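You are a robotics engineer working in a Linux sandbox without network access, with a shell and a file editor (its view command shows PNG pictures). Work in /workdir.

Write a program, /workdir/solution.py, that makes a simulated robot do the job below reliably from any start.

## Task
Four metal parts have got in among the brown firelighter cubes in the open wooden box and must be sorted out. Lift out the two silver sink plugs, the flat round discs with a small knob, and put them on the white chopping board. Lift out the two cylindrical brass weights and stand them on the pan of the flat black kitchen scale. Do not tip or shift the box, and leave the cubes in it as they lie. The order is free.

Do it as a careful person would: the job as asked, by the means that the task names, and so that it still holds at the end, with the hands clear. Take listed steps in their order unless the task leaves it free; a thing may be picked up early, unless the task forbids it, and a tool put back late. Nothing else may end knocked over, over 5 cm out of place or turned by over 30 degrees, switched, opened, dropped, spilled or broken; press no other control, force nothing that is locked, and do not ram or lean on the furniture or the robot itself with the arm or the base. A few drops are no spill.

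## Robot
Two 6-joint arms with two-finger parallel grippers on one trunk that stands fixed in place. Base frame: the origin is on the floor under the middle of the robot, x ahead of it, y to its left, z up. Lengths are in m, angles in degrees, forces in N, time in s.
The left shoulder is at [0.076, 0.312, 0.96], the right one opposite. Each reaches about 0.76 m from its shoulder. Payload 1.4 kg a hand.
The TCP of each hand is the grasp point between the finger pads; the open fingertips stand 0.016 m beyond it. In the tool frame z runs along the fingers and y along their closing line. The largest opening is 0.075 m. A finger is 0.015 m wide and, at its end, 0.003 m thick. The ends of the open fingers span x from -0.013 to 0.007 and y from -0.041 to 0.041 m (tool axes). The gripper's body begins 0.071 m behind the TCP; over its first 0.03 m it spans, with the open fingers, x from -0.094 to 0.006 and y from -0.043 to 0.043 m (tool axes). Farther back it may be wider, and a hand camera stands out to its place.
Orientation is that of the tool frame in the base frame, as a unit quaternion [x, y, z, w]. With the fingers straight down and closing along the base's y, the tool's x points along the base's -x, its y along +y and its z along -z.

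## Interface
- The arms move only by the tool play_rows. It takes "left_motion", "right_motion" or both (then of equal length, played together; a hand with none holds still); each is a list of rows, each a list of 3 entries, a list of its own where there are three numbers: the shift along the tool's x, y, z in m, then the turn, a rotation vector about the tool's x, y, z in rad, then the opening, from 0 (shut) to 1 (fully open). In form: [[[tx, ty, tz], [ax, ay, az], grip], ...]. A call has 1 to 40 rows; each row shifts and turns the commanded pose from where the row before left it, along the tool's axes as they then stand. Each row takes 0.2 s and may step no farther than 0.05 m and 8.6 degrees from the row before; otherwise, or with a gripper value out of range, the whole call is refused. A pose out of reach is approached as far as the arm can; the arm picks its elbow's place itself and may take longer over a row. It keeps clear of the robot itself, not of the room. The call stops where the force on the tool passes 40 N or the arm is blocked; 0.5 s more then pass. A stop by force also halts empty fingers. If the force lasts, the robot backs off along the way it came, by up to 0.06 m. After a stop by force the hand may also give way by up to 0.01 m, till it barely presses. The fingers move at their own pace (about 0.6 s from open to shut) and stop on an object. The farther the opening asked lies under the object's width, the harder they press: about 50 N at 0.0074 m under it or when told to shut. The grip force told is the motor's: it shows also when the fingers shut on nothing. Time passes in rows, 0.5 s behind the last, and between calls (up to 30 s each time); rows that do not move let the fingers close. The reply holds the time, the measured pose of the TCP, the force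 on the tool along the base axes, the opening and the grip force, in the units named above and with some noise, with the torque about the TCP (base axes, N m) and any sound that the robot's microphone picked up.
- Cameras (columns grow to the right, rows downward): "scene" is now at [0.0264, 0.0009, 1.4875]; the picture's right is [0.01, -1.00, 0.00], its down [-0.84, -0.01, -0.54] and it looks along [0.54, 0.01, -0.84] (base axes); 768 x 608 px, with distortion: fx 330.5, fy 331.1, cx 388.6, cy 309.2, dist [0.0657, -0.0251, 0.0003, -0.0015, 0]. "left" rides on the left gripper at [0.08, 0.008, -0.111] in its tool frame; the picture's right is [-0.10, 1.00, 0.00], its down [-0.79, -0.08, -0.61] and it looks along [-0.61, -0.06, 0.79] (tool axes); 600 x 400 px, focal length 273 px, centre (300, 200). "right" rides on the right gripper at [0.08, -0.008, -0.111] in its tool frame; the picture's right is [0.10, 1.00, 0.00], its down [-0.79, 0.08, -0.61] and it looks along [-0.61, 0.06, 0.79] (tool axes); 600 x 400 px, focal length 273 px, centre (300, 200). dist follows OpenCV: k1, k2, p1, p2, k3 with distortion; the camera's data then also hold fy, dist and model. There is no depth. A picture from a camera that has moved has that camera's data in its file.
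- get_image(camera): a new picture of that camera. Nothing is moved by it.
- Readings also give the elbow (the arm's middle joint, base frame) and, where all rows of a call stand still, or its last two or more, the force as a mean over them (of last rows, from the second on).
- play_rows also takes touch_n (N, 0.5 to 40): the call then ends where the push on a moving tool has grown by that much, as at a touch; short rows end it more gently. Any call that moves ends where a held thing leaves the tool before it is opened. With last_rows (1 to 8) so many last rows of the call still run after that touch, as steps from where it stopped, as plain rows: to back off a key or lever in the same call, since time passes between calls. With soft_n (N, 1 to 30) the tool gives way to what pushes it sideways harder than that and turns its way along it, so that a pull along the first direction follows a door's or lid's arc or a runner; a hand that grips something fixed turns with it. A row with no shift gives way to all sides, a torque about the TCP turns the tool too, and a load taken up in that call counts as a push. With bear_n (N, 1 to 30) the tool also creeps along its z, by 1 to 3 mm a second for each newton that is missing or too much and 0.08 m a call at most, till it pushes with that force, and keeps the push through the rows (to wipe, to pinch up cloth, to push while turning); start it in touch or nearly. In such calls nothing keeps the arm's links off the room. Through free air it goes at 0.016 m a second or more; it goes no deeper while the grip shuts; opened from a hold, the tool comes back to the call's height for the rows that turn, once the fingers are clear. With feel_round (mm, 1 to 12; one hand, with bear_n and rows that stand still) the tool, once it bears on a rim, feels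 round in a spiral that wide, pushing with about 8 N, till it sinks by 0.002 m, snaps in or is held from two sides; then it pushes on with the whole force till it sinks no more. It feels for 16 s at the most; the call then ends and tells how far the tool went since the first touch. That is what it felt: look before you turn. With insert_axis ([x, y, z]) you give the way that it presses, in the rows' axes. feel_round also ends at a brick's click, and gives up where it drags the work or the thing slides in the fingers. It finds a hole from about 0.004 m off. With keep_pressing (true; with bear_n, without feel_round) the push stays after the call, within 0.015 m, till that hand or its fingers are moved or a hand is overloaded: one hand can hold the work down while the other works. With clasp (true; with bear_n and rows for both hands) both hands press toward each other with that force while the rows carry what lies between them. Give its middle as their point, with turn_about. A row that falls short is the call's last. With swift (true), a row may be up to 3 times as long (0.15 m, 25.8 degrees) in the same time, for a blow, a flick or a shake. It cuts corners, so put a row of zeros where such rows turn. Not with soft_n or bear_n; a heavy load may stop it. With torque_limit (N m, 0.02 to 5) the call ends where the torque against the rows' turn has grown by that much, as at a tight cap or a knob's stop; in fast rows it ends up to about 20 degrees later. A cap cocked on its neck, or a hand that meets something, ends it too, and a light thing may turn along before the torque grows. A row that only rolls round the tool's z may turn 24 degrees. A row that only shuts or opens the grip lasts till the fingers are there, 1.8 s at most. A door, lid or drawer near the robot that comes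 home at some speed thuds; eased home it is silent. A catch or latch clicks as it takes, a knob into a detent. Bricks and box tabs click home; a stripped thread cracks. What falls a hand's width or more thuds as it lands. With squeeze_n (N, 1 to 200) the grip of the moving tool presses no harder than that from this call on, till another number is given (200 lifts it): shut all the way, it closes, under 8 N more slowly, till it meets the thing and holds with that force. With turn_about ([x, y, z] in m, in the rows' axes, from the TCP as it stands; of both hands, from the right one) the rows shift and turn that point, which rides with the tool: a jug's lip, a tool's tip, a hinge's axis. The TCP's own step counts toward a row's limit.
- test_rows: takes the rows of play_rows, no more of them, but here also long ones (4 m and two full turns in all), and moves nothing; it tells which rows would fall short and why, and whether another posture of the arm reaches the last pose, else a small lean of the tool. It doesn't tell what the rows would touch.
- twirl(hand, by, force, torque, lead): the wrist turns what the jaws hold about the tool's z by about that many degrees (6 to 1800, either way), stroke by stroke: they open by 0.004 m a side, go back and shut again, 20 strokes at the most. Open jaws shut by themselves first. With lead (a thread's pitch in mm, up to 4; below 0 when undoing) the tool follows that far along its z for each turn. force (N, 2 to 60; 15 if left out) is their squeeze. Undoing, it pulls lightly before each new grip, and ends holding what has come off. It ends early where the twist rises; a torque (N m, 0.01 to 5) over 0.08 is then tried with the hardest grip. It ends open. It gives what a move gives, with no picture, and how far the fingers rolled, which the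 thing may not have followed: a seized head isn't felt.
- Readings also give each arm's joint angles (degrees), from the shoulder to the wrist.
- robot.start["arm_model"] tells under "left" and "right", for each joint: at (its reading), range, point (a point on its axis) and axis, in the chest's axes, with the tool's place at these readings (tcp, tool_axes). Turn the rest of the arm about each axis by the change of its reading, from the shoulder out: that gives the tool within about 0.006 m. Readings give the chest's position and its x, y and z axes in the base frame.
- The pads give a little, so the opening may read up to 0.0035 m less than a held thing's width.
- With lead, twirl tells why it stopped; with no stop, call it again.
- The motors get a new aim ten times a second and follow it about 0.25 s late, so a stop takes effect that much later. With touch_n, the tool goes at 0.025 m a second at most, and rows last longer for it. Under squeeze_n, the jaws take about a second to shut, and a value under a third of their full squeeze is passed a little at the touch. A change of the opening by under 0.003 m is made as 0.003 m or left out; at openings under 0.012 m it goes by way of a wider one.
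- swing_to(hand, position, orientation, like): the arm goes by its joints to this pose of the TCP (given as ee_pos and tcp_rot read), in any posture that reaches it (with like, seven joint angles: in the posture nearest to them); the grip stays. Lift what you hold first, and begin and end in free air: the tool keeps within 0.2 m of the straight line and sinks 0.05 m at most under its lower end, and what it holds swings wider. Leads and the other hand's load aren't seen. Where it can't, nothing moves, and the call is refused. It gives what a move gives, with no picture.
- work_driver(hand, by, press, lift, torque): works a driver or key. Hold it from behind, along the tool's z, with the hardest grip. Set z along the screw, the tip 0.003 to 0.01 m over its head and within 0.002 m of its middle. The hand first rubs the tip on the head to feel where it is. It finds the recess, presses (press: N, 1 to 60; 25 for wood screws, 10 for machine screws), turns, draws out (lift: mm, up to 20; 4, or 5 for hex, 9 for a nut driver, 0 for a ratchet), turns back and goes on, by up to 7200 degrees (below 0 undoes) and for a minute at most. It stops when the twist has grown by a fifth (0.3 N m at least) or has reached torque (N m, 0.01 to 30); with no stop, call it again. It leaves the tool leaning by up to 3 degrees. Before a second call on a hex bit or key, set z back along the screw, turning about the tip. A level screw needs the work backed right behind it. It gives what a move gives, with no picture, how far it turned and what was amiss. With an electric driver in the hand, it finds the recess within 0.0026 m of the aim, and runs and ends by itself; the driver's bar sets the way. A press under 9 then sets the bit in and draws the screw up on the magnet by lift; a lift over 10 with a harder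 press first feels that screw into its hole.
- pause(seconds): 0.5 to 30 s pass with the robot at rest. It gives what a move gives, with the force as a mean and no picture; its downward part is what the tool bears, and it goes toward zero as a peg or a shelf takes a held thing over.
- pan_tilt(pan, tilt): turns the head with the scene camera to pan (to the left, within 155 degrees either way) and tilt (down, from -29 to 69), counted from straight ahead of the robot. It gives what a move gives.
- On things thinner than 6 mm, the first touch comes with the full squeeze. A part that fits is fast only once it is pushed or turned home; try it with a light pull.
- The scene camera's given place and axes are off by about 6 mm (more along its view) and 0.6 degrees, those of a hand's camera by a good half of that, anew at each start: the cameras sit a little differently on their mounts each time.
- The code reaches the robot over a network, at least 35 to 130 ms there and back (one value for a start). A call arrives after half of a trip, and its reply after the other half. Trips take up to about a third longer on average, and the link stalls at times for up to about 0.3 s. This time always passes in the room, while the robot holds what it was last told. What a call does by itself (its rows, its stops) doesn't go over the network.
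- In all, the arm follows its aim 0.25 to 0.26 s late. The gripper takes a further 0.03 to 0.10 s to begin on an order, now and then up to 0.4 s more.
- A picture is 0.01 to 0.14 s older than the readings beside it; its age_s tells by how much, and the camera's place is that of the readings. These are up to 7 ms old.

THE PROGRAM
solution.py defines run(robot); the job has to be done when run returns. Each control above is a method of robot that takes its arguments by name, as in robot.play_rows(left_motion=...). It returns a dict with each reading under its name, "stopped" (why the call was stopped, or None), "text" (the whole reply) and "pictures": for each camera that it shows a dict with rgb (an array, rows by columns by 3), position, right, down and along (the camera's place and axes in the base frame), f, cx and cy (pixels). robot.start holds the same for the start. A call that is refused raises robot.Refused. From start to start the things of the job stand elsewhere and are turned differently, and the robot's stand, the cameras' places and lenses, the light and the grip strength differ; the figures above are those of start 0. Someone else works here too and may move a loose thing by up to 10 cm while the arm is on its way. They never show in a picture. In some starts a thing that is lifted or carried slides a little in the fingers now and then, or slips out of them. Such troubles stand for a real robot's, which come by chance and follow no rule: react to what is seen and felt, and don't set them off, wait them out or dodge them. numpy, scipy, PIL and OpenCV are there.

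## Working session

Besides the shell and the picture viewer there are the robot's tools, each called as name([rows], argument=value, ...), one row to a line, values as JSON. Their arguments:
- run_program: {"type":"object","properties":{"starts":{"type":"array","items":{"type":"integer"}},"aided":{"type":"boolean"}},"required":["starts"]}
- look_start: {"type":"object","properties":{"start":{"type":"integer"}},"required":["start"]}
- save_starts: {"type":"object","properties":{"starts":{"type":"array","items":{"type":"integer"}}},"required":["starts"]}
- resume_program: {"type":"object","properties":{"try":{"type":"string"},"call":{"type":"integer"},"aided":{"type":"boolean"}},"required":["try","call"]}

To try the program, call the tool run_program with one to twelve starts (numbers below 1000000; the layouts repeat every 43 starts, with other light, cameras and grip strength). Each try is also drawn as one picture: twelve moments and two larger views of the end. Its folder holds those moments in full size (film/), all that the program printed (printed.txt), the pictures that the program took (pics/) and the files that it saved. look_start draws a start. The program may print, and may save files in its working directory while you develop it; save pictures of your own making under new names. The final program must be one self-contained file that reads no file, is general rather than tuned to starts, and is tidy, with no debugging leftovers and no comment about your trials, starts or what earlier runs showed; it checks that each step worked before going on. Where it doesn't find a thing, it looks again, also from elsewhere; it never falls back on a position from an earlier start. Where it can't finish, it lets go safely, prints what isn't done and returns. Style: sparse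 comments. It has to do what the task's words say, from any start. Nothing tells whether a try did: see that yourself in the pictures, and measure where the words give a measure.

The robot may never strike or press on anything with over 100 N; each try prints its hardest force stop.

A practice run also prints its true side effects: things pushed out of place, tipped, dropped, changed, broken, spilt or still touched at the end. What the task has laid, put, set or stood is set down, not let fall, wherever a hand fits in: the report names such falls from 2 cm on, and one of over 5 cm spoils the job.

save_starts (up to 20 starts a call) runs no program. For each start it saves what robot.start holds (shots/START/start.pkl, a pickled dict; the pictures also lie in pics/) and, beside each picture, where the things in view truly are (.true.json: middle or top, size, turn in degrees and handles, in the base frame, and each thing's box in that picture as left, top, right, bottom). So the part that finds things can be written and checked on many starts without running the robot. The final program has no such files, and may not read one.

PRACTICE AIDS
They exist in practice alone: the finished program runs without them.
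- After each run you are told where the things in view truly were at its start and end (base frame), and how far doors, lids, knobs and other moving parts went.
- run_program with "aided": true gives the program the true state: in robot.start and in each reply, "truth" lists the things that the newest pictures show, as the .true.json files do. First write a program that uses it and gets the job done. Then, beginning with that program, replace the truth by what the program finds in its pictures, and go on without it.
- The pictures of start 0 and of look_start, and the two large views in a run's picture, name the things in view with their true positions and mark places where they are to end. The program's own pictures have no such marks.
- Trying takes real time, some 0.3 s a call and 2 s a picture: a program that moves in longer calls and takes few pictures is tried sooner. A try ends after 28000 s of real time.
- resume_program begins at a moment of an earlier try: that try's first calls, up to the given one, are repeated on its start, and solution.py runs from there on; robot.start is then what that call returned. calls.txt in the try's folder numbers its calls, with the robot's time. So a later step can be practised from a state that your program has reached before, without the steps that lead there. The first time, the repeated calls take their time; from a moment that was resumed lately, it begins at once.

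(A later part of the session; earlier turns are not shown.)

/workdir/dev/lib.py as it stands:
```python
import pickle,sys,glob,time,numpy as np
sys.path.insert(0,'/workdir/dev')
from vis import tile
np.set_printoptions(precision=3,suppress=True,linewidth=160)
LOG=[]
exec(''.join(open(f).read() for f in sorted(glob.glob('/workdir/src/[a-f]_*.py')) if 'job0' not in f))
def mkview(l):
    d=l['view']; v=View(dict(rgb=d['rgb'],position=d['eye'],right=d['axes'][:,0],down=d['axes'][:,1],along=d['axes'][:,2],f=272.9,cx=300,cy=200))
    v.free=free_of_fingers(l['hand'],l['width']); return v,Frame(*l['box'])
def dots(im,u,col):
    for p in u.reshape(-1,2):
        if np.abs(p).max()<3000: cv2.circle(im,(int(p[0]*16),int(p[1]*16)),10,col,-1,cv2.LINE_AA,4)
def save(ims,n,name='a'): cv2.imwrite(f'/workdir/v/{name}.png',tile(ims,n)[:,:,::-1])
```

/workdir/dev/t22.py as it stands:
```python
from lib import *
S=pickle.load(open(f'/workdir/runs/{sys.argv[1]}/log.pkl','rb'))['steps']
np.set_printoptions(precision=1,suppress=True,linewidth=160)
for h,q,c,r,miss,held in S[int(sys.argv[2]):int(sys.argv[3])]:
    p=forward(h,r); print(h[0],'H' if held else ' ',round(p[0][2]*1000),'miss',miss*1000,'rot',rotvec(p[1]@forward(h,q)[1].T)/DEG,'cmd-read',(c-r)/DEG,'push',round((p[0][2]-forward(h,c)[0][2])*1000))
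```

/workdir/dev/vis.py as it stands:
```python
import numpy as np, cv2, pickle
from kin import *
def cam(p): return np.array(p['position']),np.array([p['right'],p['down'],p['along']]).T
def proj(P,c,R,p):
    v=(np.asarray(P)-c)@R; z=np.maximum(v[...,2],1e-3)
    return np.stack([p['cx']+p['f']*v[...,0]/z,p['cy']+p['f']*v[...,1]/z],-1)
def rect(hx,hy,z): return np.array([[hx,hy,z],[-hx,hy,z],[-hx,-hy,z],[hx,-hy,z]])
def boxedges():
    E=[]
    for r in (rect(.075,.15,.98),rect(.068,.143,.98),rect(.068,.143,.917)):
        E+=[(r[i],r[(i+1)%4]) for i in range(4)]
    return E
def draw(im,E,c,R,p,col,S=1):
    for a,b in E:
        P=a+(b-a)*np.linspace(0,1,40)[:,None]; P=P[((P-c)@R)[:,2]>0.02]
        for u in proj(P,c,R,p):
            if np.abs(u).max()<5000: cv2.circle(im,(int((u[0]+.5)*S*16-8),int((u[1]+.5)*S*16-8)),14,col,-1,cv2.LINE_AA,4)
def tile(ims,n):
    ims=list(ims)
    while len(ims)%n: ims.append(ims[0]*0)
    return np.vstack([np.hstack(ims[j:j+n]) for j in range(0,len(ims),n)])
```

run_program(starts=[0,1,2,3,4,5,6,7,8,9,10,11])

```text
start 0: the program ran to its end; ended at 412 s after 353 calls; force stops 0; side effects: none; picture: runs/018_start0/film.png
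truly, at the start (base frame, m): plug middle [0.47, 0.264, 0.93], turned 90.0 degrees; chopping board top [0.675, -0.149, 0.919], turned 90.0 degrees; plug middle [0.51, 0.068, 0.93], turned 90.0 degrees; two hundred gram weight middle [0.49, 0.136, 0.94], turned 90.0 degrees; kitchen scale pan top [0.68, 0.148, 0.928], turned 180.0 degrees; hundred gram weight middle [0.49, 0.196, 0.935], turned 90.0 degrees; firelighter cube middle [0.535, 0.266, 0.926], turned 90.0 degrees; kindling box middle [0.49, 0.166, 0.945], turned -180.0 degrees; chopping board middle [0.675, -0.149, 0.914], turned 87.0 degrees; firelighter cube middle [0.535, 0.196, 0.926], turned 90.0 degrees
truly, at the end (base frame, m): plug middle [0.568, -0.195, 0.932], turned 81.0 degrees; chopping board top [0.675, -0.149, 0.919], turned 90.0 degrees; plug middle [0.57, -0.085, 0.932], turned 88.0 degrees; two hundred gram weight middle [0.653, 0.116, 0.951], turned 86.0 degrees; kitchen scale pan top [0.68, 0.148, 0.928], turned -180.0 degrees; hundred gram weight middle [0.647, 0.177, 0.946], turned 92.0 degrees; firelighter cube middle [0.535, 0.266, 0.926], turned 90.0 degrees; kindling box middle [0.49, 0.166, 0.945], turned -180.0 degrees; firelighter cube middle [0.535, 0.196, 0.926], turned 90.0 degrees; kitchen scale tare button middle [0.625, 0.252, 0.929], slid to -0.0 (shut 0.0, open 0.002)
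truly, parts that move: kitchen scale tare button slides from 0 (shut) to 2 (open) mm: -0 at the start, -0 to -0 on the way, -0 at the end; island chest top drawer slides from 0 (shut) to 440 (open) mm: 0 at the start, 0 to 0 on the way, 0 at the end; island chest second drawer slides from 0 (shut) to 440 (open) mm: 0 at the start, 0 to 0 on the way, 0 at the end; island chest third drawer slides from 0 (shut) to 440 (open) mm: 0 at the start, 0 to 0 on the way, 0 at the end

start 1: the program ran to its end; ended at 69 s after 44 calls; force stops 0; side effects: none; picture: runs/018_start1/film.png
truly, at the start (base frame, m): plug middle [0.381, 0.228, 0.93], turned 90.0 degrees; chopping board top [0.49, -0.215, 0.919], turned -79.0 degrees; plug middle [0.421, 0.032, 0.93], turned 90.0 degrees; two hundred gram weight middle [0.401, 0.1, 0.94], turned 90.0 degrees; kitchen scale pan top [0.591, 0.112, 0.928], turned -180.0 degrees; hundred gram weight middle [0.401, 0.16, 0.935], turned 90.0 degrees; firelighter cube middle [0.446, 0.23, 0.926], turned 90.0 degrees; kindling box middle [0.401, 0.13, 0.945], turned -180.0 degrees; firelighter cube middle [0.446, 0.16, 0.926], turned 90.0 degrees; firelighter cube middle [0.356, 0.1, 0.926], turned 90.0 degrees; kitchen scale tare button middle [0.536, 0.216, 0.929], slid to -0.0 (shut 0.0, open 0.002); kitchen scale middle [0.591, 0.13, 0.919], turned -180.0 degrees; chopping board middle [0.49, -0.215, 0.914], turned -82.0 degrees
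truly, at the end (base frame, m): plug middle [0.381, 0.228, 0.93], turned 90.0 degrees; chopping board top [0.49, -0.215, 0.919], turned -79.0 degrees; plug middle [0.421, 0.032, 0.93], turned 90.0 degrees; two hundred gram weight middle [0.401, 0.1, 0.94], turned 90.0 degrees; kitchen scale pan top [0.591, 0.112, 0.928], turned -180.0 degrees; hundred gram weight middle [0.357, 0.148, 0.935], turned 90.0 degrees; kindling box middle [0.401, 0.13, 0.945], turned -180.0 degrees; firelighter cube middle [0.446, 0.16, 0.926], turned 90.0 degrees; firelighter cube middle [0.356, 0.1, 0.926], turned 90.0 degrees; firelighter cube middle [0.446, 0.23, 0.926], turned 90.0 degrees; kitchen scale middle [0.591, 0.13, 0.919], turned -180.0 degrees; chopping board middle [0.49, -0.215, 0.914], turned -82.0 degrees; island chest top drawer middle [0.61, -0.116, 0.785], slid to 0.0 (shut 0.0, open 0.44)
truly, parts that move: kitchen scale tare button slides from 0 (shut) to 2 (open) mm: -0 at the start, -0 to -0 on the way, -0 at the end; island chest top drawer slides from 0 (shut) to 440 (open) mm: 0 at the start, 0 to 0 on the way, 0 at the end
 "solution.py", line 1091, in run
    Job(robot).sort()
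    ~~~~~~~~~~~~~~~^^
  File "solution.py", line 1085, in sort
    self.put(part, self.pick(part, way), spot)
                   ~~~~~~~~~^^^^^^^^^^^
  File "solution.py", line 1047, in pick
    raise Trouble("the part is not in the fingers")
<run_path>.Trouble: the part is not in the fingers

start 2: the program ran to its end; ended at 347 s after 286 calls; force stops 0; side effects: none; picture: runs/018_start2/film.png
truly, at the start (base frame, m): plug middle [0.47, 0.302, 0.93], turned 90.0 degrees; chopping board top [0.695, -0.116, 0.919], turned 82.0 degrees; plug middle [0.51, 0.106, 0.93], turned 90.0 degrees; two hundred gram weight middle [0.49, 0.174, 0.94], turned 90.0 degrees; kitchen scale pan top [0.68, 0.186, 0.928], turned -180.0 degrees; hundred gram weight middle [0.49, 0.234, 0.935], turned 90.0 degrees; firelighter cube middle [0.535, 0.304, 0.926], turned 90.0 degrees; kindling box middle [0.49, 0.204, 0.945], turned -180.0 degrees; island chest top drawer middle [0.61, -0.116, 0.785], slid to 0.0 (shut 0.0, open 0.44); firelighter cube middle [0.535, 0.234, 0.926], turned 90.0 degrees; chopping board middle [0.695, -0.116, 0.914], turned 79.0 degrees; island chest second drawer middle [0.61, -0.116, 0.655], slid to 0.0 (shut 0.0, open 0.44); kitchen scale tare button middle [0.625, 0.29, 0.929], slid to -0.0 (shut 0.0, open 0.002)
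truly, at the end (base frame, m): plug middle [0.555, -0.148, 0.932], turned 35.0 degrees; chopping board top [0.695, -0.116, 0.919], turned 81.0 degrees; plug middle [0.601, -0.042, 0.932], turned 90.0 degrees; two hundred gram weight middle [0.655, 0.154, 0.951], turned 84.0 degrees; kitchen scale pan top [0.68, 0.186, 0.928], turned -180.0 degrees; hundred gram weight middle [0.657, 0.214, 0.946], turned 91.0 degrees; firelighter cube middle [0.535, 0.304, 0.926], turned 90.0 degrees; kindling box middle [0.49, 0.204, 0.945], turned 180.0 degrees; firelighter cube middle [0.445, 0.174, 0.926], turned 90.0 degrees; firelighter cube middle [0.535, 0.234, 0.926], turned 90.0 degrees; kitchen scale tare button middle [0.625, 0.29, 0.929], slid to -0.0 (shut 0.0, open 0.002)
truly, parts that move: island chest top drawer slides from 0 (shut) to 440 (open) mm: 0 at the start, 0 to 0 on the way, 0 at the end; island chest second drawer slides from 0 (shut) to 440 (open) mm: 0 at the start, 0 to 0 on the way, 0 at the end; kitchen scale tare button slides from 0 (shut) to 2 (open) mm: -0 at the start, -0 to -0 on the way, -0 at the end

start 3: the program ran to its end; ended at 394 s after 354 calls; force stops 0; side effects: none; picture: runs/018_start3/film.png
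truly, at the start (base frame, m): plug middle [0.47, 0.27, 0.93], turned 90.0 degrees; chopping board top [0.684, -0.257, 0.919], turned -179.0 degrees; plug middle [0.51, 0.074, 0.93], turned 90.0 degrees; two hundred gram weight middle [0.49, 0.142, 0.94], turned 90.0 degrees; kitchen scale pan top [0.68, 0.154, 0.928], turned 180.0 degrees; hundred gram weight middle [0.49, 0.202, 0.935], turned 90.0 degrees; firelighter cube middle [0.445, 0.142, 0.926], turned 90.0 degrees; kindling box middle [0.49, 0.172, 0.945], turned -180.0 degrees; firelighter cube middle [0.535, 0.272, 0.926], turned 90.0 degrees; firelighter cube middle [0.535, 0.202, 0.926], turned 90.0 degrees; kitchen scale tare button middle [0.625, 0.258, 0.929], slid to -0.0 (shut 0.0, open 0.002); kitchen scale middle [0.68, 0.172, 0.919], turned 180.0 degrees
truly, at the end (base frame, m): plug middle [0.621, -0.351, 0.932], turned 26.0 degrees; chopping board top [0.684, -0.257, 0.919], turned -179.0 degrees; plug middle [0.635, -0.14, 0.932], turned 114.0 degrees; two hundred gram weight middle [0.641, 0.123, 0.951], turned 101.0 degrees; kitchen scale pan top [0.68, 0.154, 0.928], turned -180.0 degrees; hundred gram weight middle [0.65, 0.17, 0.946], turned 89.0 degrees; firelighter cube middle [0.535, 0.272, 0.926], turned 90.0 degrees; kindling box middle [0.49, 0.172, 0.945], turned -180.0 degrees; firelighter cube middle [0.535, 0.202, 0.926], turned 90.0 degrees; kitchen scale tare button middle [0.625, 0.258, 0.929], slid to -0.0 (shut 0.0, open 0.002)
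truly, parts that move: kitchen scale tare button slides from 0 (shut) to 2 (open) mm: -0 at the start, -0 to -0 on the way, -0 at the end; island chest top drawer slides from 0 (shut) to 440 (open) mm: 0 at the start, 0 to 0 on the way, 0 at the end

start 4: the program ran to its end; ended at 143 s after 120 calls; force stops 0; side effects: none; picture: runs/018_start4/film.png
truly, at the start (base frame, m): plug middle [0.47, 0.224, 0.93], turned 90.0 degrees; chopping board top [0.72, -0.266, 0.919], turned 28.0 degrees; plug middle [0.51, 0.028, 0.93], turned 90.0 degrees; two hundred gram weight middle [0.49, 0.096, 0.94], turned 90.0 degrees; kitchen scale pan top [0.68, 0.108, 0.928], turned 180.0 degrees; hundred gram weight middle [0.49, 0.156, 0.935], turned 90.0 degrees; firelighter cube middle [0.535, 0.226, 0.926], turned 90.0 degrees; kindling box middle [0.49, 0.126, 0.945], turned -180.0 degrees; firelighter cube middle [0.535, 0.156, 0.926], turned 90.0 degrees; kitchen scale tare button middle [0.625, 0.212, 0.929], slid to -0.0 (shut 0.0, open 0.002); kitchen scale middle [0.68, 0.126, 0.919], turned 180.0 degrees
truly, at the end (base frame, m): plug middle [0.47, 0.224, 0.93], turned 90.0 degrees; chopping board top [0.72, -0.266, 0.919], turned 28.0 degrees; plug middle [0.51, 0.028, 0.93], turned 90.0 degrees; two hundred gram weight middle [0.648, 0.134, 0.951], turned 92.0 degrees; kitchen scale pan top [0.68, 0.108, 0.928], turned 180.0 degrees; hundred gram weight middle [0.489, 0.155, 0.935], turned 97.0 degrees; kindling box middle [0.49, 0.126, 0.945], turned -180.0 degrees; firelighter cube middle [0.535, 0.156, 0.926], turned 90.0 degrees; firelighter cube middle [0.535, 0.226, 0.926], turned 90.0 degrees; kitchen scale middle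 [0.68, 0.126, 0.919], turned 180.0 degrees
truly, parts that move: kitchen scale tare button slides from 0 (shut) to 2 (open) mm: -0 at the start, -0 to -0 on the way, -0 at the end; island chest top drawer slides from 0 (shut) to 440 (open) mm: 0 at the start, 0 to 0 on the way, 0 at the end
^
  File "solution.py", line 623, in steer
    self.run_rows(rows)
    ~~~~~~~~~~~~~^^^^^^
  File "solution.py", line 600, in run_rows
    raise Trouble(f"the {self.hand} arm stopped: {reply['stopped']}")
<run_path>.Trouble: the left arm stopped: stopped in row 2 (left hand): the held thing left the tool; the commanded pose is now the measured one

start 5: the program ran to its end; ended at 414 s after 353 calls; force stops 0; side effects: none; picture: runs/018_start5/film.png
truly, at the start (base frame, m): plug middle [0.47, 0.251, 0.93], turned 90.0 degrees; chopping board top [0.696, -0.185, 0.919], turned 82.0 degrees; plug middle [0.51, 0.055, 0.93], turned 90.0 degrees; two hundred gram weight middle [0.49, 0.123, 0.94], turned 90.0 degrees; kitchen scale pan top [0.68, 0.135, 0.928], turned -180.0 degrees; hundred gram weight middle [0.49, 0.183, 0.935], turned 90.0 degrees; firelighter cube middle [0.535, 0.253, 0.926], turned 90.0 degrees; chopping board middle [0.696, -0.185, 0.914], turned 79.0 degrees; kindling box middle [0.49, 0.153, 0.945], turned -180.0 degrees; island chest top drawer middle [0.61, -0.066, 0.785], slid to 0.0 (shut 0.0, open 0.44); firelighter cube middle [0.535, 0.183, 0.926], turned 90.0 degrees
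truly, at the end (base frame, m): plug middle [0.685, -0.233, 0.932], turned 39.0 degrees; chopping board top [0.696, -0.185, 0.919], turned 82.0 degrees; plug middle [0.595, -0.16, 0.932], turned 116.0 degrees; two hundred gram weight middle [0.653, 0.104, 0.951], turned 79.0 degrees; kitchen scale pan top [0.68, 0.135, 0.928], turned -180.0 degrees; hundred gram weight middle [0.654, 0.161, 0.946], turned 85.0 degrees; firelighter cube middle [0.535, 0.253, 0.926], turned 90.0 degrees; kindling box middle [0.49, 0.153, 0.945], turned 180.0 degrees; firelighter cube middle [0.535, 0.183, 0.926], turned 90.0 degrees; kitchen scale tare button middle [0.625, 0.239, 0.929], slid to -0.0 (shut 0.0, open 0.002)
truly, parts that move: island chest top drawer slides from 0 (shut) to 440 (open) mm: 0 at the start, 0 to 0 on the way, 0 at the end; kitchen scale tare button slides from 0 (shut) to 2 (open) mm: -0 at the start, -0 to -0 on the way, -0 at the end; island chest second drawer slides from 0 (shut) to 440 (open) mm: 0 at the start, 0 to 0 on the way, 0 at the end

start 6: the program ran to its end; ended at 425 s after 367 calls; force stops 0; side effects: none; picture: runs/018_start6/film.png
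truly, at the start (base frame, m): plug middle [0.52, 0.21, 0.93], turned 90.0 degrees; chopping board top [0.682, -0.185, 0.919], turned 96.0 degrees; plug middle [0.56, 0.014, 0.93], turned 90.0 degrees; two hundred gram weight middle [0.54, 0.082, 0.94], turned 90.0 degrees; kitchen scale pan top [0.73, 0.094, 0.928], turned -180.0 degrees; hundred gram weight middle [0.54, 0.142, 0.935], turned 90.0 degrees; firelighter cube middle [0.585, 0.212, 0.926], turned 90.0 degrees; kindling box middle [0.54, 0.112, 0.945], turned -180.0 degrees; firelighter cube middle [0.585, 0.142, 0.926], turned 90.0 degrees; kitchen scale tare button middle [0.675, 0.198, 0.929], slid to -0.0 (shut 0.0, open 0.002); chopping board middle [0.682, -0.185, 0.914], turned 93.0 degrees; island chest top drawer middle [0.66, -0.066, 0.785], slid to 0.0 (shut 0.0, open 0.44)
truly, at the end (base frame, m): plug middle [0.628, -0.239, 0.932], turned 76.0 degrees; chopping board top [0.682, -0.185, 0.919], turned 96.0 degrees; plug middle [0.571, -0.135, 0.932], turned 82.0 degrees; two hundred gram weight middle [0.704, 0.121, 0.951], turned 76.0 degrees; kitchen scale pan top [0.73, 0.094, 0.928], turned -180.0 degrees; hundred gram weight middle [0.7, 0.078, 0.946], turned 73.0 degrees; firelighter cube middle [0.585, 0.212, 0.926], turned 90.0 degrees; kindling box middle [0.54, 0.112, 0.945], turned -180.0 degrees
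truly, parts that move: kitchen scale tare button slides from 0 (shut) to 2 (open) mm: -0 at the start, -0 to -0 on the way, -0 at the end; island chest top drawer slides from 0 (shut) to 440 (open) mm: 0 at the start, 0 to 0 on the way, 0 at the end; island chest second drawer slides from 0 (shut) to 440 (open) mm: 0 at the start, 0 to 0 on the way, 0 at the end; island chest third drawer slides from 0 (shut) to 440 (open) mm: 0 at the start, 0 to 0 on the way, 0 at the end

start 7: the program ran to its end; ended at 337 s after 295 calls; force stops 0; side effects: none; picture: runs/018_start7/film.png
truly, at the start (base frame, m): plug middle [0.47, 0.091, 0.93], turned 90.0 degrees; chopping board top [0.718, -0.319, 0.919], turned -176.0 degrees; plug middle [0.51, -0.105, 0.93], turned 90.0 degrees; two hundred gram weight middle [0.49, -0.037, 0.94], turned 90.0 degrees; kitchen scale pan top [0.68, -0.025, 0.928], turned 180.0 degrees; hundred gram weight middle [0.49, 0.023, 0.935], turned 90.0 degrees; firelighter cube middle [0.535, 0.093, 0.926], turned 90.0 degrees; kindling box middle [0.49, -0.007, 0.945], turned -180.0 degrees; firelighter cube middle [0.535, 0.023, 0.926], turned 90.0 degrees; kitchen scale tare button middle [0.625, 0.079, 0.929], slid to -0.0 (shut 0.0, open 0.002)
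truly, at the end (base frame, m): plug middle [0.662, -0.367, 0.932], turned -7.0 degrees; chopping board top [0.718, -0.319, 0.919], turned -176.0 degrees; plug middle [0.657, -0.257, 0.932], turned 104.0 degrees; two hundred gram weight middle [0.654, -0.051, 0.951], turned 105.0 degrees; kitchen scale pan top [0.68, -0.025, 0.928], turned -180.0 degrees; hundred gram weight middle [0.652, 0.004, 0.946], turned 75.0 degrees
truly, parts that move: kitchen scale tare button slides from 0 (shut) to 2 (open) mm: -0 at the start, -0 to -0 on the way, -0 at the end; island chest top drawer slides from 0 (shut) to 440 (open) mm: 0 at the start, 0 to 0 on the way, 0 at the end

start 8: the program ran to its end; ended at 281 s after 249 calls; force stops 0; side effects: sink drain1 plug was dropped, not set down; plug was let fall 9 cm into its place; picture: runs/018_start8/film.png
truly, at the start (base frame, m): plug middle [0.47, 0.248, 0.93], turned 90.0 degrees; chopping board top [0.708, -0.216, 0.919], turned -74.0 degrees; plug middle [0.51, 0.052, 0.93], turned 90.0 degrees; two hundred gram weight middle [0.49, 0.12, 0.94], turned 90.0 degrees; kitchen scale pan top [0.68, 0.132, 0.928], turned 180.0 degrees; hundred gram weight middle [0.49, 0.18, 0.935], turned 90.0 degrees; firelighter cube middle [0.445, 0.12, 0.926], turned 90.0 degrees; kindling box middle [0.49, 0.15, 0.945], turned -180.0 degrees; firelighter cube middle [0.535, 0.25, 0.926], turned 90.0 degrees; firelighter cube middle [0.535, 0.18, 0.926], turned 90.0 degrees; kitchen scale tare button middle [0.625, 0.236, 0.929], slid to -0.0 (shut 0.0, open 0.002); kitchen scale middle [0.68, 0.15, 0.919], turned 180.0 degrees
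truly, at the end (base frame, m): plug middle [0.471, 0.248, 0.93], turned 83.0 degrees; chopping board top [0.708, -0.216, 0.919], turned -74.0 degrees; plug middle [0.621, -0.288, 0.932], turned 102.0 degrees; two hundred gram weight middle [0.652, 0.1, 0.951], turned 78.0 degrees; kitchen scale pan top [0.68, 0.132, 0.928], turned -180.0 degrees; hundred gram weight middle [0.653, 0.161, 0.946], turned 85.0 degrees; firelighter cube middle [0.535, 0.25, 0.926], turned 90.0 degrees; kindling box middle [0.49, 0.15, 0.945], turned -180.0 degrees; firelighter cube middle [0.535, 0.18, 0.926], turned 90.0 degrees; firelighter cube middle [0.445, 0.12, 0.926], turned 90.0 degrees; kitchen scale tare button middle [0.625, 0.236, 0.929], slid to -0.0 (shut 0.0, open 0.002); kitchen scale middle [0.68, 0.15, 0.919], turned -180.0 degrees
truly, parts that move: kitchen scale tare button slides from 0 (shut) to 2 (open) mm: -0 at the start, -0 to -0 on the way, -0 at the end; island chest top drawer slides from 0 (shut) to 440 (open) mm: 0 at the start, 0 to 0 on the way, 0 at the end
^
  File "solution.py", line 623, in steer
    self.run_rows(rows)
    ~~~~~~~~~~~~~^^^^^^
  File "solution.py", line 600, in run_rows
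    raise Trouble(f"the {self.hand} arm stopped: {reply['stopped']}")
<run_path>.Trouble: the left arm stopped: stopped in row 2 (left hand): the held thing left the tool; the commanded pose is now the measured one

start 9: the program ran to its end; ended at 324 s after 282 calls; force stops 0; side effects: none; picture: runs/018_start9/film.png
truly, at the start (base frame, m): plug middle [0.519, 0.028, 0.93], turned 90.0 degrees; chopping board top [0.724, -0.385, 0.919], turned 90.0 degrees; plug middle [0.559, -0.168, 0.93], turned 90.0 degrees; two hundred gram weight middle [0.539, -0.1, 0.94], turned 90.0 degrees; kitchen scale pan top [0.729, -0.088, 0.928], turned -180.0 degrees; hundred gram weight middle [0.539, -0.04, 0.935], turned 90.0 degrees; firelighter cube middle [0.584, 0.03, 0.926], turned 90.0 degrees; kindling box middle [0.539, -0.07, 0.945], turned -180.0 degrees
truly, at the end (base frame, m): plug middle [0.615, -0.427, 0.932], turned 63.0 degrees; chopping board top [0.724, -0.385, 0.919], turned 90.0 degrees; plug middle [0.622, -0.317, 0.932], turned 98.0 degrees; two hundred gram weight middle [0.703, -0.112, 0.951], turned 109.0 degrees; kitchen scale pan top [0.729, -0.088, 0.928], turned -180.0 degrees; hundred gram weight middle [0.683, -0.069, 0.946], turned 90.0 degrees; firelighter cube middle [0.494, -0.1, 0.926], turned 90.0 degrees
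truly, parts that move: kitchen scale tare button slides from 0 (shut) to 2 (open) mm: -0 at the start, -0 to -0 on the way, -0 at the end; island chest top drawer slides from 0 (shut) to 440 (open) mm: 0 at the start, 0 to 0 on the way, 0 at the end; island chest second drawer slides from 0 (shut) to 440 (open) mm: 0 at the start, 0 to 0 on the way, 0 at the end

start 10: the program ran to its end; ended at 232 s after 192 calls; force stops 0; side effects: sink drain2 plug was dropped, not set down; plug was let fall 10 cm into its place; picture: runs/018_start10/film.png
truly, at the start (base frame, m): plug middle [0.47, 0.271, 0.93], turned 90.0 degrees; chopping board top [0.648, -0.147, 0.919], turned -85.0 degrees; plug middle [0.51, 0.075, 0.93], turned 90.0 degrees; two hundred gram weight middle [0.49, 0.143, 0.94], turned 90.0 degrees; kitchen scale pan top [0.68, 0.155, 0.928], turned 180.0 degrees; hundred gram weight middle [0.49, 0.203, 0.935], turned 90.0 degrees; firelighter cube middle [0.535, 0.273, 0.926], turned 90.0 degrees; chopping board middle [0.648, -0.147, 0.914], turned -88.0 degrees; firelighter cube middle [0.445, 0.143, 0.926], turned 90.0 degrees; kindling box middle [0.49, 0.173, 0.945], turned -180.0 degrees; firelighter cube middle [0.535, 0.203, 0.926], turned 90.0 degrees; kitchen scale tare button middle [0.625, 0.259, 0.929], slid to -0.0 (shut 0.0, open 0.002)
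truly, at the end (base frame, m): plug middle [0.47, 0.271, 0.93], turned 90.0 degrees; chopping board top [0.648, -0.147, 0.919], turned -85.0 degrees; plug middle [0.516, 0.226, 0.943], turned 39.0 degrees; two hundred gram weight middle [0.647, 0.124, 0.951], turned 81.0 degrees; kitchen scale pan top [0.68, 0.155, 0.928], turned -180.0 degrees; hundred gram weight middle [0.65, 0.182, 0.946], turned 91.0 degrees; firelighter cube middle [0.445, 0.143, 0.926], turned 90.0 degrees; kindling box middle [0.49, 0.173, 0.945], turned 180.0 degrees; kitchen scale middle [0.68, 0.173, 0.919], turned -180.0 degrees; chopping board middle [0.648, -0.147, 0.914], turned -88.0 degrees; firelighter cube middle [0.535, 0.276, 0.926], turned 89.0 degrees; island chest top drawer middle [0.61, -0.016, 0.785], slid to 0.0 (shut 0.0, open 0.44); island chest second drawer middle [0.61, -0.016, 0.655], slid to 0.0 (shut 0.0, open 0.44)
truly, parts that move: kitchen scale tare button slides from 0 (shut) to 2 (open) mm: -0 at the start, -0 to -0 on the way, -0 at the end; island chest top drawer slides from 0 (shut) to 440 (open) mm: 0 at the start, 0 to 0 on the way, 0 at the end; island chest second drawer slides from 0 (shut) to 440 (open) mm: 0 at the start, 0 to 0 on the way, 0 at the end; island chest third drawer slides from 0 (shut) to 440 (open) mm: 0 at the start, 0 to 0 on the way, 0 at the end
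^
  File "solution.py", line 623, in steer
    self.run_rows(rows)
    ~~~~~~~~~~~~~^^^^^^
  File "solution.py", line 600, in run_rows
    raise Trouble(f"the {self.hand} arm stopped: {reply['stopped']}")
<run_path>.Trouble: the left arm stopped: stopped in row 5 (left hand): the held thing left the tool; the commanded pose is now the measured one

start 11: the program ran to its end; ended at 329 s after 286 calls; force stops 0; side effects: none; picture: runs/018_start11/film.png
truly, at the start (base frame, m): plug middle [0.456, 0.078, 0.93], turned 90.0 degrees; chopping board top [0.661, -0.335, 0.919], turned 90.0 degrees; plug middle [0.496, -0.118, 0.93], turned 90.0 degrees; two hundred gram weight middle [0.476, -0.05, 0.94], turned 90.0 degrees; kitchen scale pan top [0.666, -0.038, 0.928], turned -180.0 degrees; hundred gram weight middle [0.476, 0.01, 0.935], turned 90.0 degrees; firelighter cube middle [0.431, -0.05, 0.926], turned 90.0 degrees; firelighter cube middle [0.521, 0.08, 0.926], turned 90.0 degrees; kindling box middle [0.476, -0.02, 0.945], turned -180.0 degrees; chopping board middle [0.661, -0.335, 0.914], turned 87.0 degrees; firelighter cube middle [0.521, 0.01, 0.926], turned 90.0 degrees; kitchen scale tare button middle [0.611, 0.066, 0.929], slid to -0.0 (shut 0.0, open 0.002)
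truly, at the end (base frame, m): plug middle [0.664, -0.331, 0.932], turned 72.0 degrees; chopping board top [0.661, -0.335, 0.919], turned 90.0 degrees; plug middle [0.558, -0.326, 0.932], turned 97.0 degrees; two hundred gram weight middle [0.639, -0.052, 0.951], turned 105.0 degrees; kitchen scale pan top [0.666, -0.038, 0.928], turned 180.0 degrees; hundred gram weight middle [0.624, -0.007, 0.946], turned 97.0 degrees; chopping board middle [0.661, -0.335, 0.914], turned 87.0 degrees
truly, parts that move: kitchen scale tare button slides from 0 (shut) to 2 (open) mm: -0 at the start, -0 to -0 on the way, -0 at the end
```

```bash
cd /workdir; for s in 1 4 8 10; do echo == $s; grep -v '^look\|^mount\|^box\|^board\|^scale\|^found\|^ \|^\^' runs/018_start$s/log.txt | cut -c1-120; done; for s in 8 10; do python dev/t22.py 018_start$s -22 1000 | cut -c1-150; echo; done; python dev/t22.py 018_start4 -8 1000
```

```text
== 1
inspect small weight [ 1.  -2.5  0. ] 0.19
pick left 26 18.1 11
grip [0.1 0.8 0.7] 0.0 [-0.3  0.2  0.7]
<run_path>.Trouble: the part is not in the fingers

== 4
inspect large weight [1. 0. 0.] 0.15
pick left 40 11.6 11
grip [-0.7  0.2 -0.9] 0.0296 [-0.4  0.5 -0.9]
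put left 44 22.9 10 [0.638 0.133 0.928]
touch [1.6 0.1 2.6] 8.7
inspect small weight [1.  0.5 0. ] 0.3
pick left 42 12.9 11
grip [ 0.7 -0.7  0.4] 0.0232 [0.7 0.2 1.5]
<run_path>.Trouble: the left arm stopped: stopped in row 2 (left hand): the held thing left the tool; the commanded pose

== 8
inspect small weight [ 1.  -1.5  0. ] 0.25
pick left 40 13.3 11
grip [-0.3  0.3 -0.2] 0.0234 [-0.6  0.3 -0.9]
put left 42 23.6 10 [0.648 0.159 0.928]
touch [2.2 0.1 1.2] 10.8
inspect large weight [0.5 1.5 0. ] 0.2
pick left 44 12.4 11
grip [-0.1 -0.3  0.5] 0.0297 [ 0.7 -0.8 -2. ]
put left 46 17.1 10 [0.648 0.099 0.928]
touch [ 1.9 -0.7 -0.8] 8.9
inspect plug [0.  0.5 0. ] 0.36
pick right 44 11.8 11
grip [ 0.1  0.3 -0.3] 0.0192 [-1.2 -0.7  1.9]
put right 44 39.9 10 [ 0.612 -0.293  0.919]
touch [ 3.4 -0.3 -5.1] 21.4
inspect plug [-1.  -0.5  0. ] 0.33
pick left 28 11.0 11
grip [-0.4  0.5  0.1] 0.0195 [0.2 0.1 0.5]
<run_path>.Trouble: the left arm stopped: stopped in row 2 (left hand): the held thing left the tool; the commanded pose

== 10
inspect small weight [ 0.5 -0.5  0. ] 0.21
pick left 38 13.6 11
grip [-1.   0.6 -1.5] 0.023 [ 0.  -0.1 -1.1]
put left 38 28.2 10 [0.641 0.183 0.928]
touch [ 2.5 -0.2 -1.5] 6.4
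inspect large weight [ 0.5 -1.   0. ] 0.22
pick left 42 11.6 11
grip [ 1.  -0.  -1.1] 0.0295 [ 0.8 -0.3 -1.2]
put left 42 17.6 10 [0.642 0.123 0.928]
touch [ 3.5 -1.2  8.6] 4.4
inspect plug [ 0.  -0.5  0. ] 0.37
pick left 42 11.6 11
grip [-0.8  0.4 -0.5] 0.0187 [-0.8  0.4 -0.6]
put left 42 11.1 11 [ 0.533 -0.097  0.919]
<run_path>.Trouble: the left arm stopped: stopped in row 5 (left hand): the held thing left the tool; the commanded pose

l   1032 miss [ 0.7 -0.5  0.1] rot [-0.2 -0.3  0.2] cmd-read [-0.2 -0.7 -0.   0.2  0.4 -0.1] push -5
l   1020 miss [-0.1  0.2 -0.1] rot [-0.1  0.  -0. ] cmd-read [-0.1 -0.7  0.1  0.   0.5  0.1] push -5
l   1009 miss [-0.1 -0.1  0.6] rot [0.  0.3 0.1] cmd-read [-0.1 -1.   0.6 -0.5  0.4 -0.1] push -4
l   996 miss [ 0.6  0.5 -0.2] rot [0.  0.2 0.1] cmd-read [-0.1 -1.2  0.7 -0.5  0.4 -0. ] push -5
l   985 miss [-0.2  0.3  0.5] rot [0.  0.2 0.1] cmd-read [-0.1 -1.2  0.9 -0.8  0.4 -0.1] push -4
l   973 miss [0.1 0.6 0.2] rot [0.  0.2 0.1] cmd-read [ 0.  -1.3  1.1 -1.   0.4 -0.1] push -4
l   962 miss [0.1 0.7 0.1] rot [ 0.1 -0.3 -0. ] cmd-read [ 0.  -1.   0.5 -0.4  0.4  0. ] push -4
l   955 miss [0.3 0.6 1.1] rot [-0.1 -0.3  0.1] cmd-read [ 0.1 -0.8  0.5 -0.3  0.4 -0. ] push -3
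l   949 miss [-1.   0.3  1.1] rot [ 0.1 -0.3 -0. ] cmd-read [ 0.1 -0.4  0.1 -0.1  0.3  0. ] push -2
l   947 miss [-0.1  0.4  3.1] rot [ 0.1 -0.4 -0. ] cmd-read [ 0.1 -0.1  0.3 -0.3  0.2  0.1] push 0
l   945 miss [0.4 0.  3.7] rot [-0.  -0.6 -0.2] cmd-read [ 0.1  0.2  0.2 -0.1  0.3  0.2] push 3
l   943 miss [-0.5  0.2  1.6] rot [ 0.1 -0.2 -0. ] cmd-read [ 0.1  0.3  0.2 -0.2  0.2  0.2] push 3
l   942 miss [-0.4  0.5  0.1] rot [ 0.  0. -0.] cmd-read [ 0.1  0.2  0.2 -0.2  0.2  0.3] push 2
l H 942 miss [ 0.1  0.  -2.4] rot [ 0.1 -0.2 -0. ] cmd-read [ 0.1  0.3 -0.5  0.6  0.2  0.3] push 0
l H 946 miss [-1.6  0.9 -2.5] rot [-0.1  0.5  0.3] cmd-read [ 0.2  0.1 -0.5  0.1  0.2 -0. ] push -2
l H 952 miss [-0.5 -0.9 -2.4] rot [-0.   0.4  0.1] cmd-read [ 0.  -0.1 -0.5  0.1  0.2 -0.1] push -3
l H 960 miss [-0.   0.1 -2.4] rot [-0.   0.4  0.2] cmd-read [ 0.1 -0.4 -0.4  0.   0.2 -0.3] push -4
l H 968 miss [-0.6 -0.6 -4.5] rot [ 0.2  0.5 -0.3] cmd-read [-0.  -0.6 -0.8  0.3  0.2  0.1] push -8
l H 983 miss [ 0.   0.7 -1.8] rot [ 0.2  0.4 -0.1] cmd-read [ 0.1 -0.8 -0.5  0.   0.2  0.2] push -8
l H 994 miss [-0.   0.2 -2.4] rot [ 0.1  0.2 -0.1] cmd-read [ 0.1 -0.8 -0.9  0.4  0.2  0.2] push -10
l H 1010 miss [-0.1  0.1  1.2] rot [ 0.1 -0.3 -0.1] cmd-read [ 0.1 -0.4 -0.9  0.5  0.1  0.3] push -7
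l H 1026 miss [-0.9 -0.   6. ] rot [-0.1 -0.7  0.1] cmd-read [ 0.   0.1 -0.5  0.   0.   0.2] push -2

l   1033 miss [ 0.6 -0.2  1.5] rot [ 0.1  0.1 -0. ] cmd-read [-0.5  0.   1.  -0.9 -0.5 -0.2] push 5
l   1016 miss [-0.2  0.  -3.8] rot [0.3 0.6 0. ] cmd-read [-0.5 -0.3  0.8 -1.  -0.6 -0.2] push 0
l   1004 miss [ 1.2 -0.3 -4.3] rot [ 0.   0.4 -0.2] cmd-read [-0.4 -0.7  0.7 -0.6 -0.2 -0.1] push -2
l   995 miss [ 1.2  0.1 -1.4] rot [ 0.   0.4 -0.2] cmd-read [-0.2 -1.   1.3 -1.1  0.   0. ] push -2
l   979 miss [-0.6  0.8 -4.4] rot [ 0.   0.1 -0. ] cmd-read [-0.2 -0.8  0.2 -0.1 -0.   0. ] push -6
l   974 miss [-0.7  0.6  0.3] rot [-0.   0.1 -0.2] cmd-read [-0.2 -0.7  0.5 -0.6  0.2  0.2] push -4
l   971 miss [ 1.  -0.2  4.7] rot [-0.4 -0.6 -0.2] cmd-read [-0.1 -0.3  0.6 -0.4  0.4  0.2] push 1
l   964 miss [-0.2 -0.6  4.4] rot [-0.5 -0.6  0.2] cmd-read [-0.2  0.2  0.3 -0.1  0.1 -0.1] push 3
l   962 miss [-0.3 -0.   5.6] rot [-0.3 -0.6  0.1] cmd-read [-0.3  0.7  0.4 -0.3  0.1 -0.1] push 7
l   955 miss [-0.6  0.7  1.7] rot [-0.2 -0.1  0.1] cmd-read [-0.2  0.8  0.2 -0.3  0.2 -0.2] push 7
l   952 miss [-0.8  0.4 -0.5] rot [-0.   0.   0.1] cmd-read [-0.2  0.8 -0.1 -0.1  0.1 -0.2] push 5
l H 952 miss [-1.   0.2 -3.5] rot [-0.   0.1  0.1] cmd-read [-0.2  0.7 -0.7  0.4  0.1 -0.3] push 2
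l H 956 miss [-1.6  0.6 -3.8] rot [0.3 0.6 0.2] cmd-read [-0.3  0.4 -0.6 -0.  -0.  -0.4] push 0
l H 962 miss [ 0.   1.  -4.2] rot [ 0.3  0.5 -0.1] cmd-read [-0.1  0.  -0.5 -0.1  0.2 -0.2] push -3
l H 970 miss [ 0.4 -0.5 -4.2] rot [ 0.5  0.5 -0.3] cmd-read [-0.2 -0.5 -0.1 -0.3  0.2  0.1] push -6
l H 975 miss [ 0.  -0.1 -8.5] rot [ 0.5  0.9 -0.2] cmd-read [-0.1 -1.2 -0.3 -0.1  0.3  0.1] push -12
l H 991 miss [-0.3  0.2 -4.8] rot [ 0.2  0.5 -0. ] cmd-read [-0.1 -1.2 -0.6  0.   0.3  0. ] push -14
l H 1006 miss [-0.3 -0.1 -1.7] rot [ 0.2  0.5 -0. ] cmd-read [-0.2 -1.4 -0.1 -0.6  0.3 -0. ] push -14
l H 1022 miss [0.7 0.5 1.8] rot [-0.1 -0.3  0.2] cmd-read [-0.1 -1.  -0.3 -0.2  0.2 -0.1] push -11
l H 1032 miss [-0.2 -0.2  0.4] rot [-0.2 -0.4 -0.1] cmd-read [-0.2 -0.8 -0.9  0.4  0.3  0. ] push -12
l H 1049 miss [-1.   0.6  5. ] rot [-0.3 -0.4 -0. ] cmd-read [-0.1 -0.3 -0.7  0.1  0.4 -0. ] push -7
l H 1049 miss [-1.   0.4  4.7] rot [-0.2 -0.5 -0.1] cmd-read [-0.1  0.  -0.6 -0.   0.3  0.1] push -4

l   932 miss [ 0.6  0.2 -2.9] rot [0.1 0.4 0. ] cmd-read [-0.  -0.6  0.4 -0.6  0.  -0.3] push -3
l   932 miss [ 0.6  0.4 -2.8] rot [0.1 0.4 0. ] cmd-read [ 0.  -0.9  0.5 -0.6  0.1 -0.3] push -5
l   935 miss [ 0.7 -0.7  0.4] rot [-0.1 -0.2 -0.1] cmd-read [-0.1 -0.7  0.4 -0.3  0.1 -0.3] push -3
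l H 936 miss [ 0.6  0.5 -1.4] rot [-0.  -0.2  0.1] cmd-read [ 0.  -0.7 -0.1  0.2  0.  -0.3] push -5
l H 937 miss [-3.8  1.9 -5. ] rot [0.4 0.9 0. ] cmd-read [ 0.  -0.7 -0.5 -0.4  0.  -0.3] push -9
l H 941 miss [-3.7  0.9 -6.5] rot [0.5 1.1 0.1] cmd-read [-0.1 -1.  -0.8 -0.6 -0.2 -0.4] push -13
l H 953 miss [-1.8  1.8 -2.5] rot [0.2 0.6 0.2] cmd-read [ 0.1 -0.9 -0.8 -0.9 -0.1 -0.4] push -13
l H 965 miss [-0.2 -0.3 -0.8] rot [ 0.  0. -0.] cmd-read [-0.  -0.9 -0.9 -0.6 -0.1 -0.4] push -13
```

```bash
cd /workdir; cat > dev/t25.py <<'EOF'
from lib import *
ims=[]
for r in sys.argv[2:]:
    L=pickle.load(open(f'/workdir/runs/{r}/log.pkl','rb'))['looks']
    ims+=[cv2.resize(l['view']['rgb'][40:240,175:425],None,fx=1.5,fy=1.5,interpolation=cv2.INTER_CUBIC) for l in L if l.get('held')==sys.argv[1]]
save(ims,5,'a')
EOF
python dev/t25.py plug 018_start8 018_start10 018_start0 018_start2
```

```text
(no output)
```

View /workdir/v/a.png

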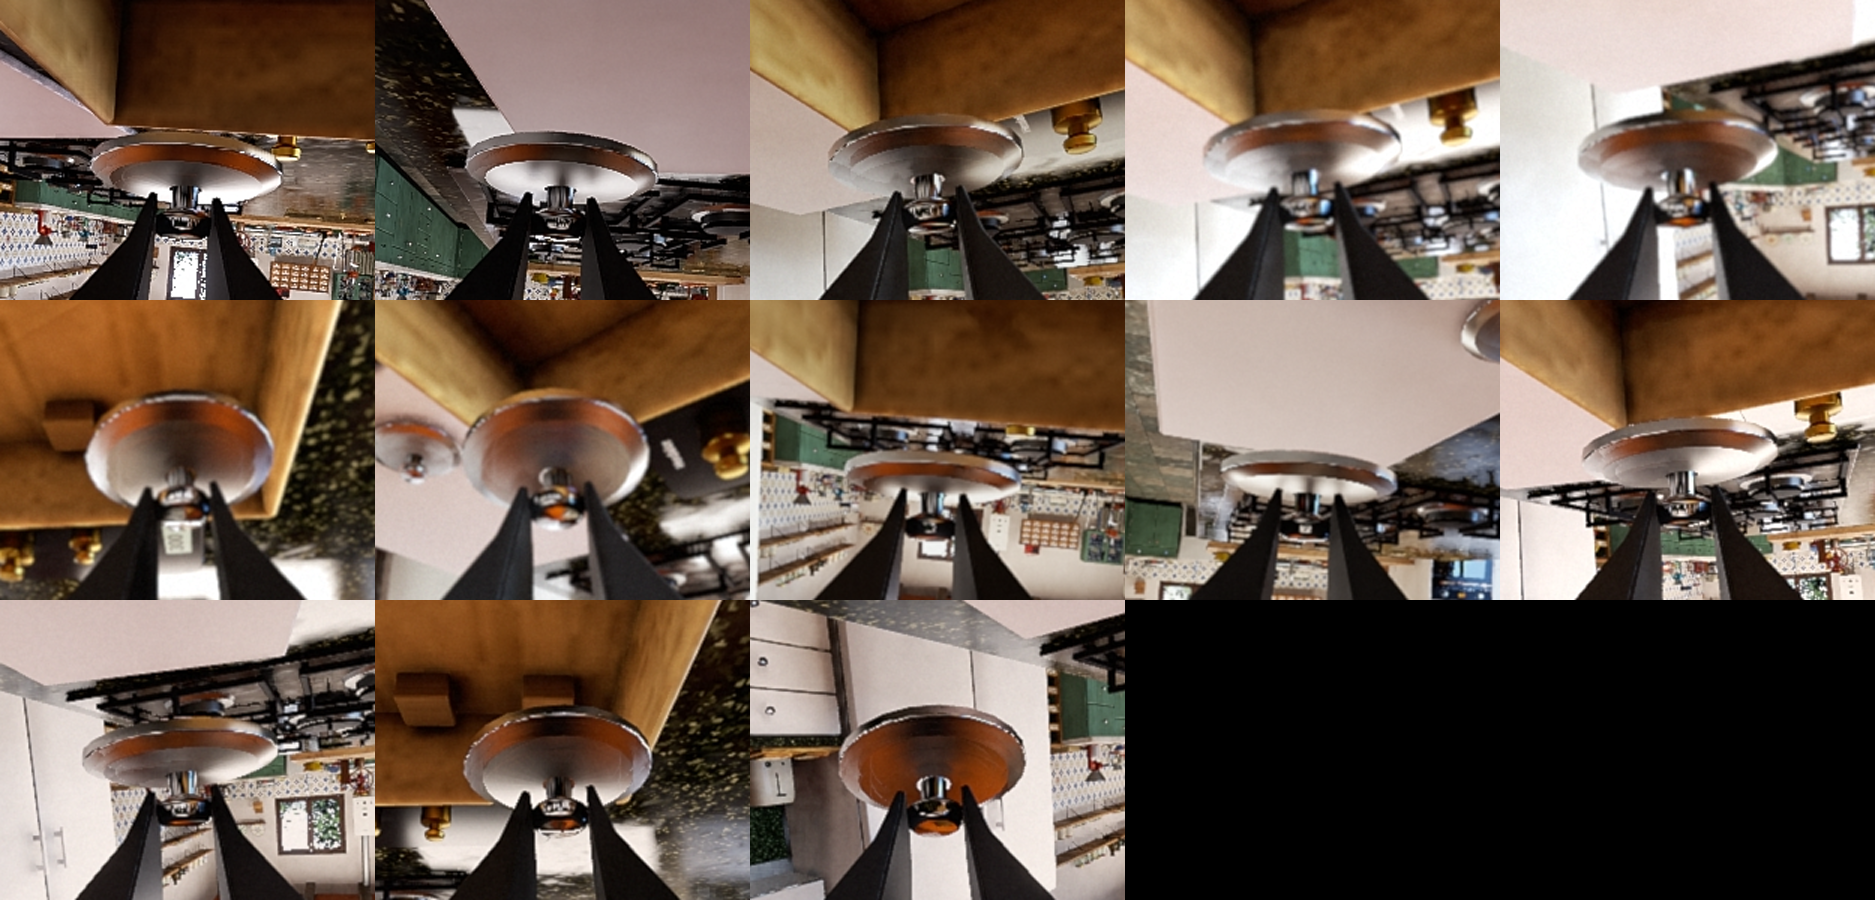

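View /workdir/runs/018_start10/film.png

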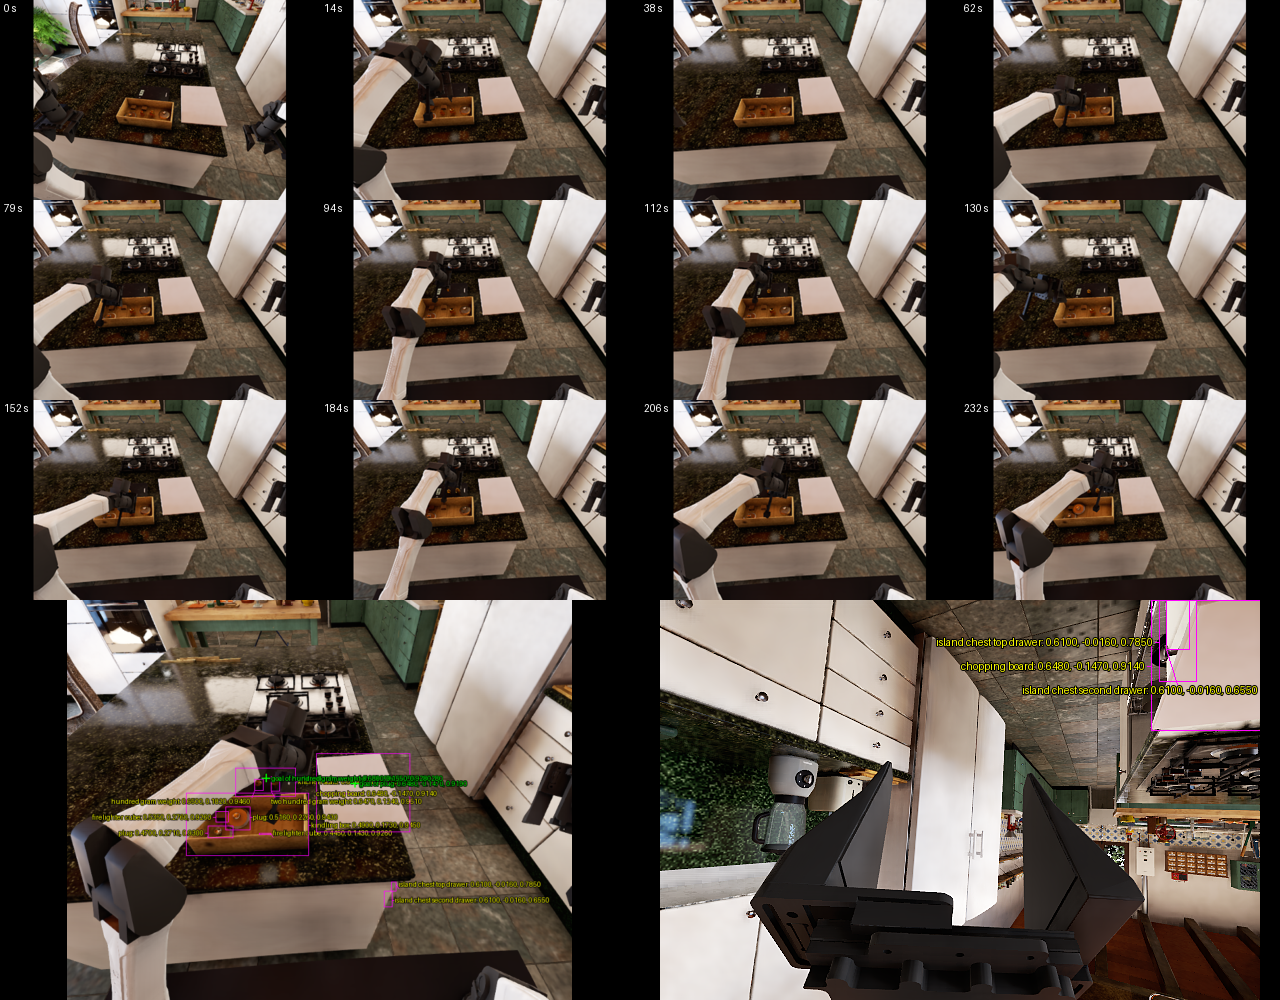

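```bash
cd /workdir; tail -22 runs/018_start10/calls.txt; tail -14 runs/018_start8/calls.txt; tail -8 runs/018_start4/calls.txt; ls runs/018_start10/film runs/018_start10/pics | head -50; for s in 0 2 3 5 6 7 9 11; do echo $s $(grep '^grip' runs/018_start$s/log.txt | sed 's/.*\] \(0\.[0-9]*\) .*/\1/' | tr '\n' ' '); done
```

```text
171 212.7 s play_rows
172 213.5 s play_rows
173 213.5 s get_image
174 214.5 s play_rows
175 215.5 s play_rows
176 216.3 s play_rows
177 217.1 s play_rows
178 217.9 s play_rows
179 218.9 s play_rows
180 219.7 s play_rows
181 220.4 s play_rows
182 221.4 s play_rows
183 222.4 s play_rows
184 223.4 s play_rows
185 224.6 s play_rows
186 225.6 s play_rows
187 226.6 s play_rows
188 227.6 s play_rows
189 228.6 s play_rows
190 229.4 s play_rows
191 229.5 s get_image
192 231.7 s play_rows
236 268.6 s play_rows
237 269.4 s play_rows
238 270.2 s play_rows
239 271.1 s play_rows
240 271.9 s play_rows
241 272.6 s play_rows
242 273.4 s play_rows
243 274.4 s play_rows
244 275.3 s play_rows
245 276.3 s play_rows
246 277.2 s play_rows
247 278.2 s play_rows
248 279.1 s play_rows
249 280.8 s play_rows
113 136.6 s play_rows
114 137.5 s play_rows
115 138.3 s play_rows
116 139.1 s play_rows
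117 140.1 s play_rows
118 141.1 s play_rows
119 142.1 s play_rows
120 143.2 s play_rows
runs/018_start10/film:
00_0s.png
01_14s.png
02_38s.png
03_62s.png
04_79s.png
05_94s.png
06_112s.png
07_130s.png
08_152s.png
09_184s.png
10_206s.png
11_232s.png

runs/018_start10/pics:
000_left.json
000_left.png
000_right.json
000_right.png
000_scene.json
000_scene.png
007_scene.json
007_scene.png
011_left.json
011_left.png
013_left.json
013_left.png
016_left.json
016_left.png
021_right.json
021_right.png
023_right.json
023_right.png
025_right.json
025_right.png
031_left.json
031_left.png
037_left.json
037_left.png
044_left.json
044_left.png
048_left.json
048_left.png
074_left.json
074_left.png
078_left.json
078_left.png
079_scene.json
079_scene.png
110_scene.json
0 0.023 0.0295 0.0191 0.0194 0.0191
2 0.0233 0.0298 0.019 0.0194
3 0.0232 0.0296 0.0194 0.0194 0.019
5 0.0232 0.0297 0.0192 0.0192 0.0191
6 0.0299 0.0191 0.0149 0.0196 0.0191
7 0.0193 0.0297 0.0232 0.0188
9 0.0194 0.0297 0.0192 0.0232
11 0.0192 0.0296 0.0192 0.0232
```

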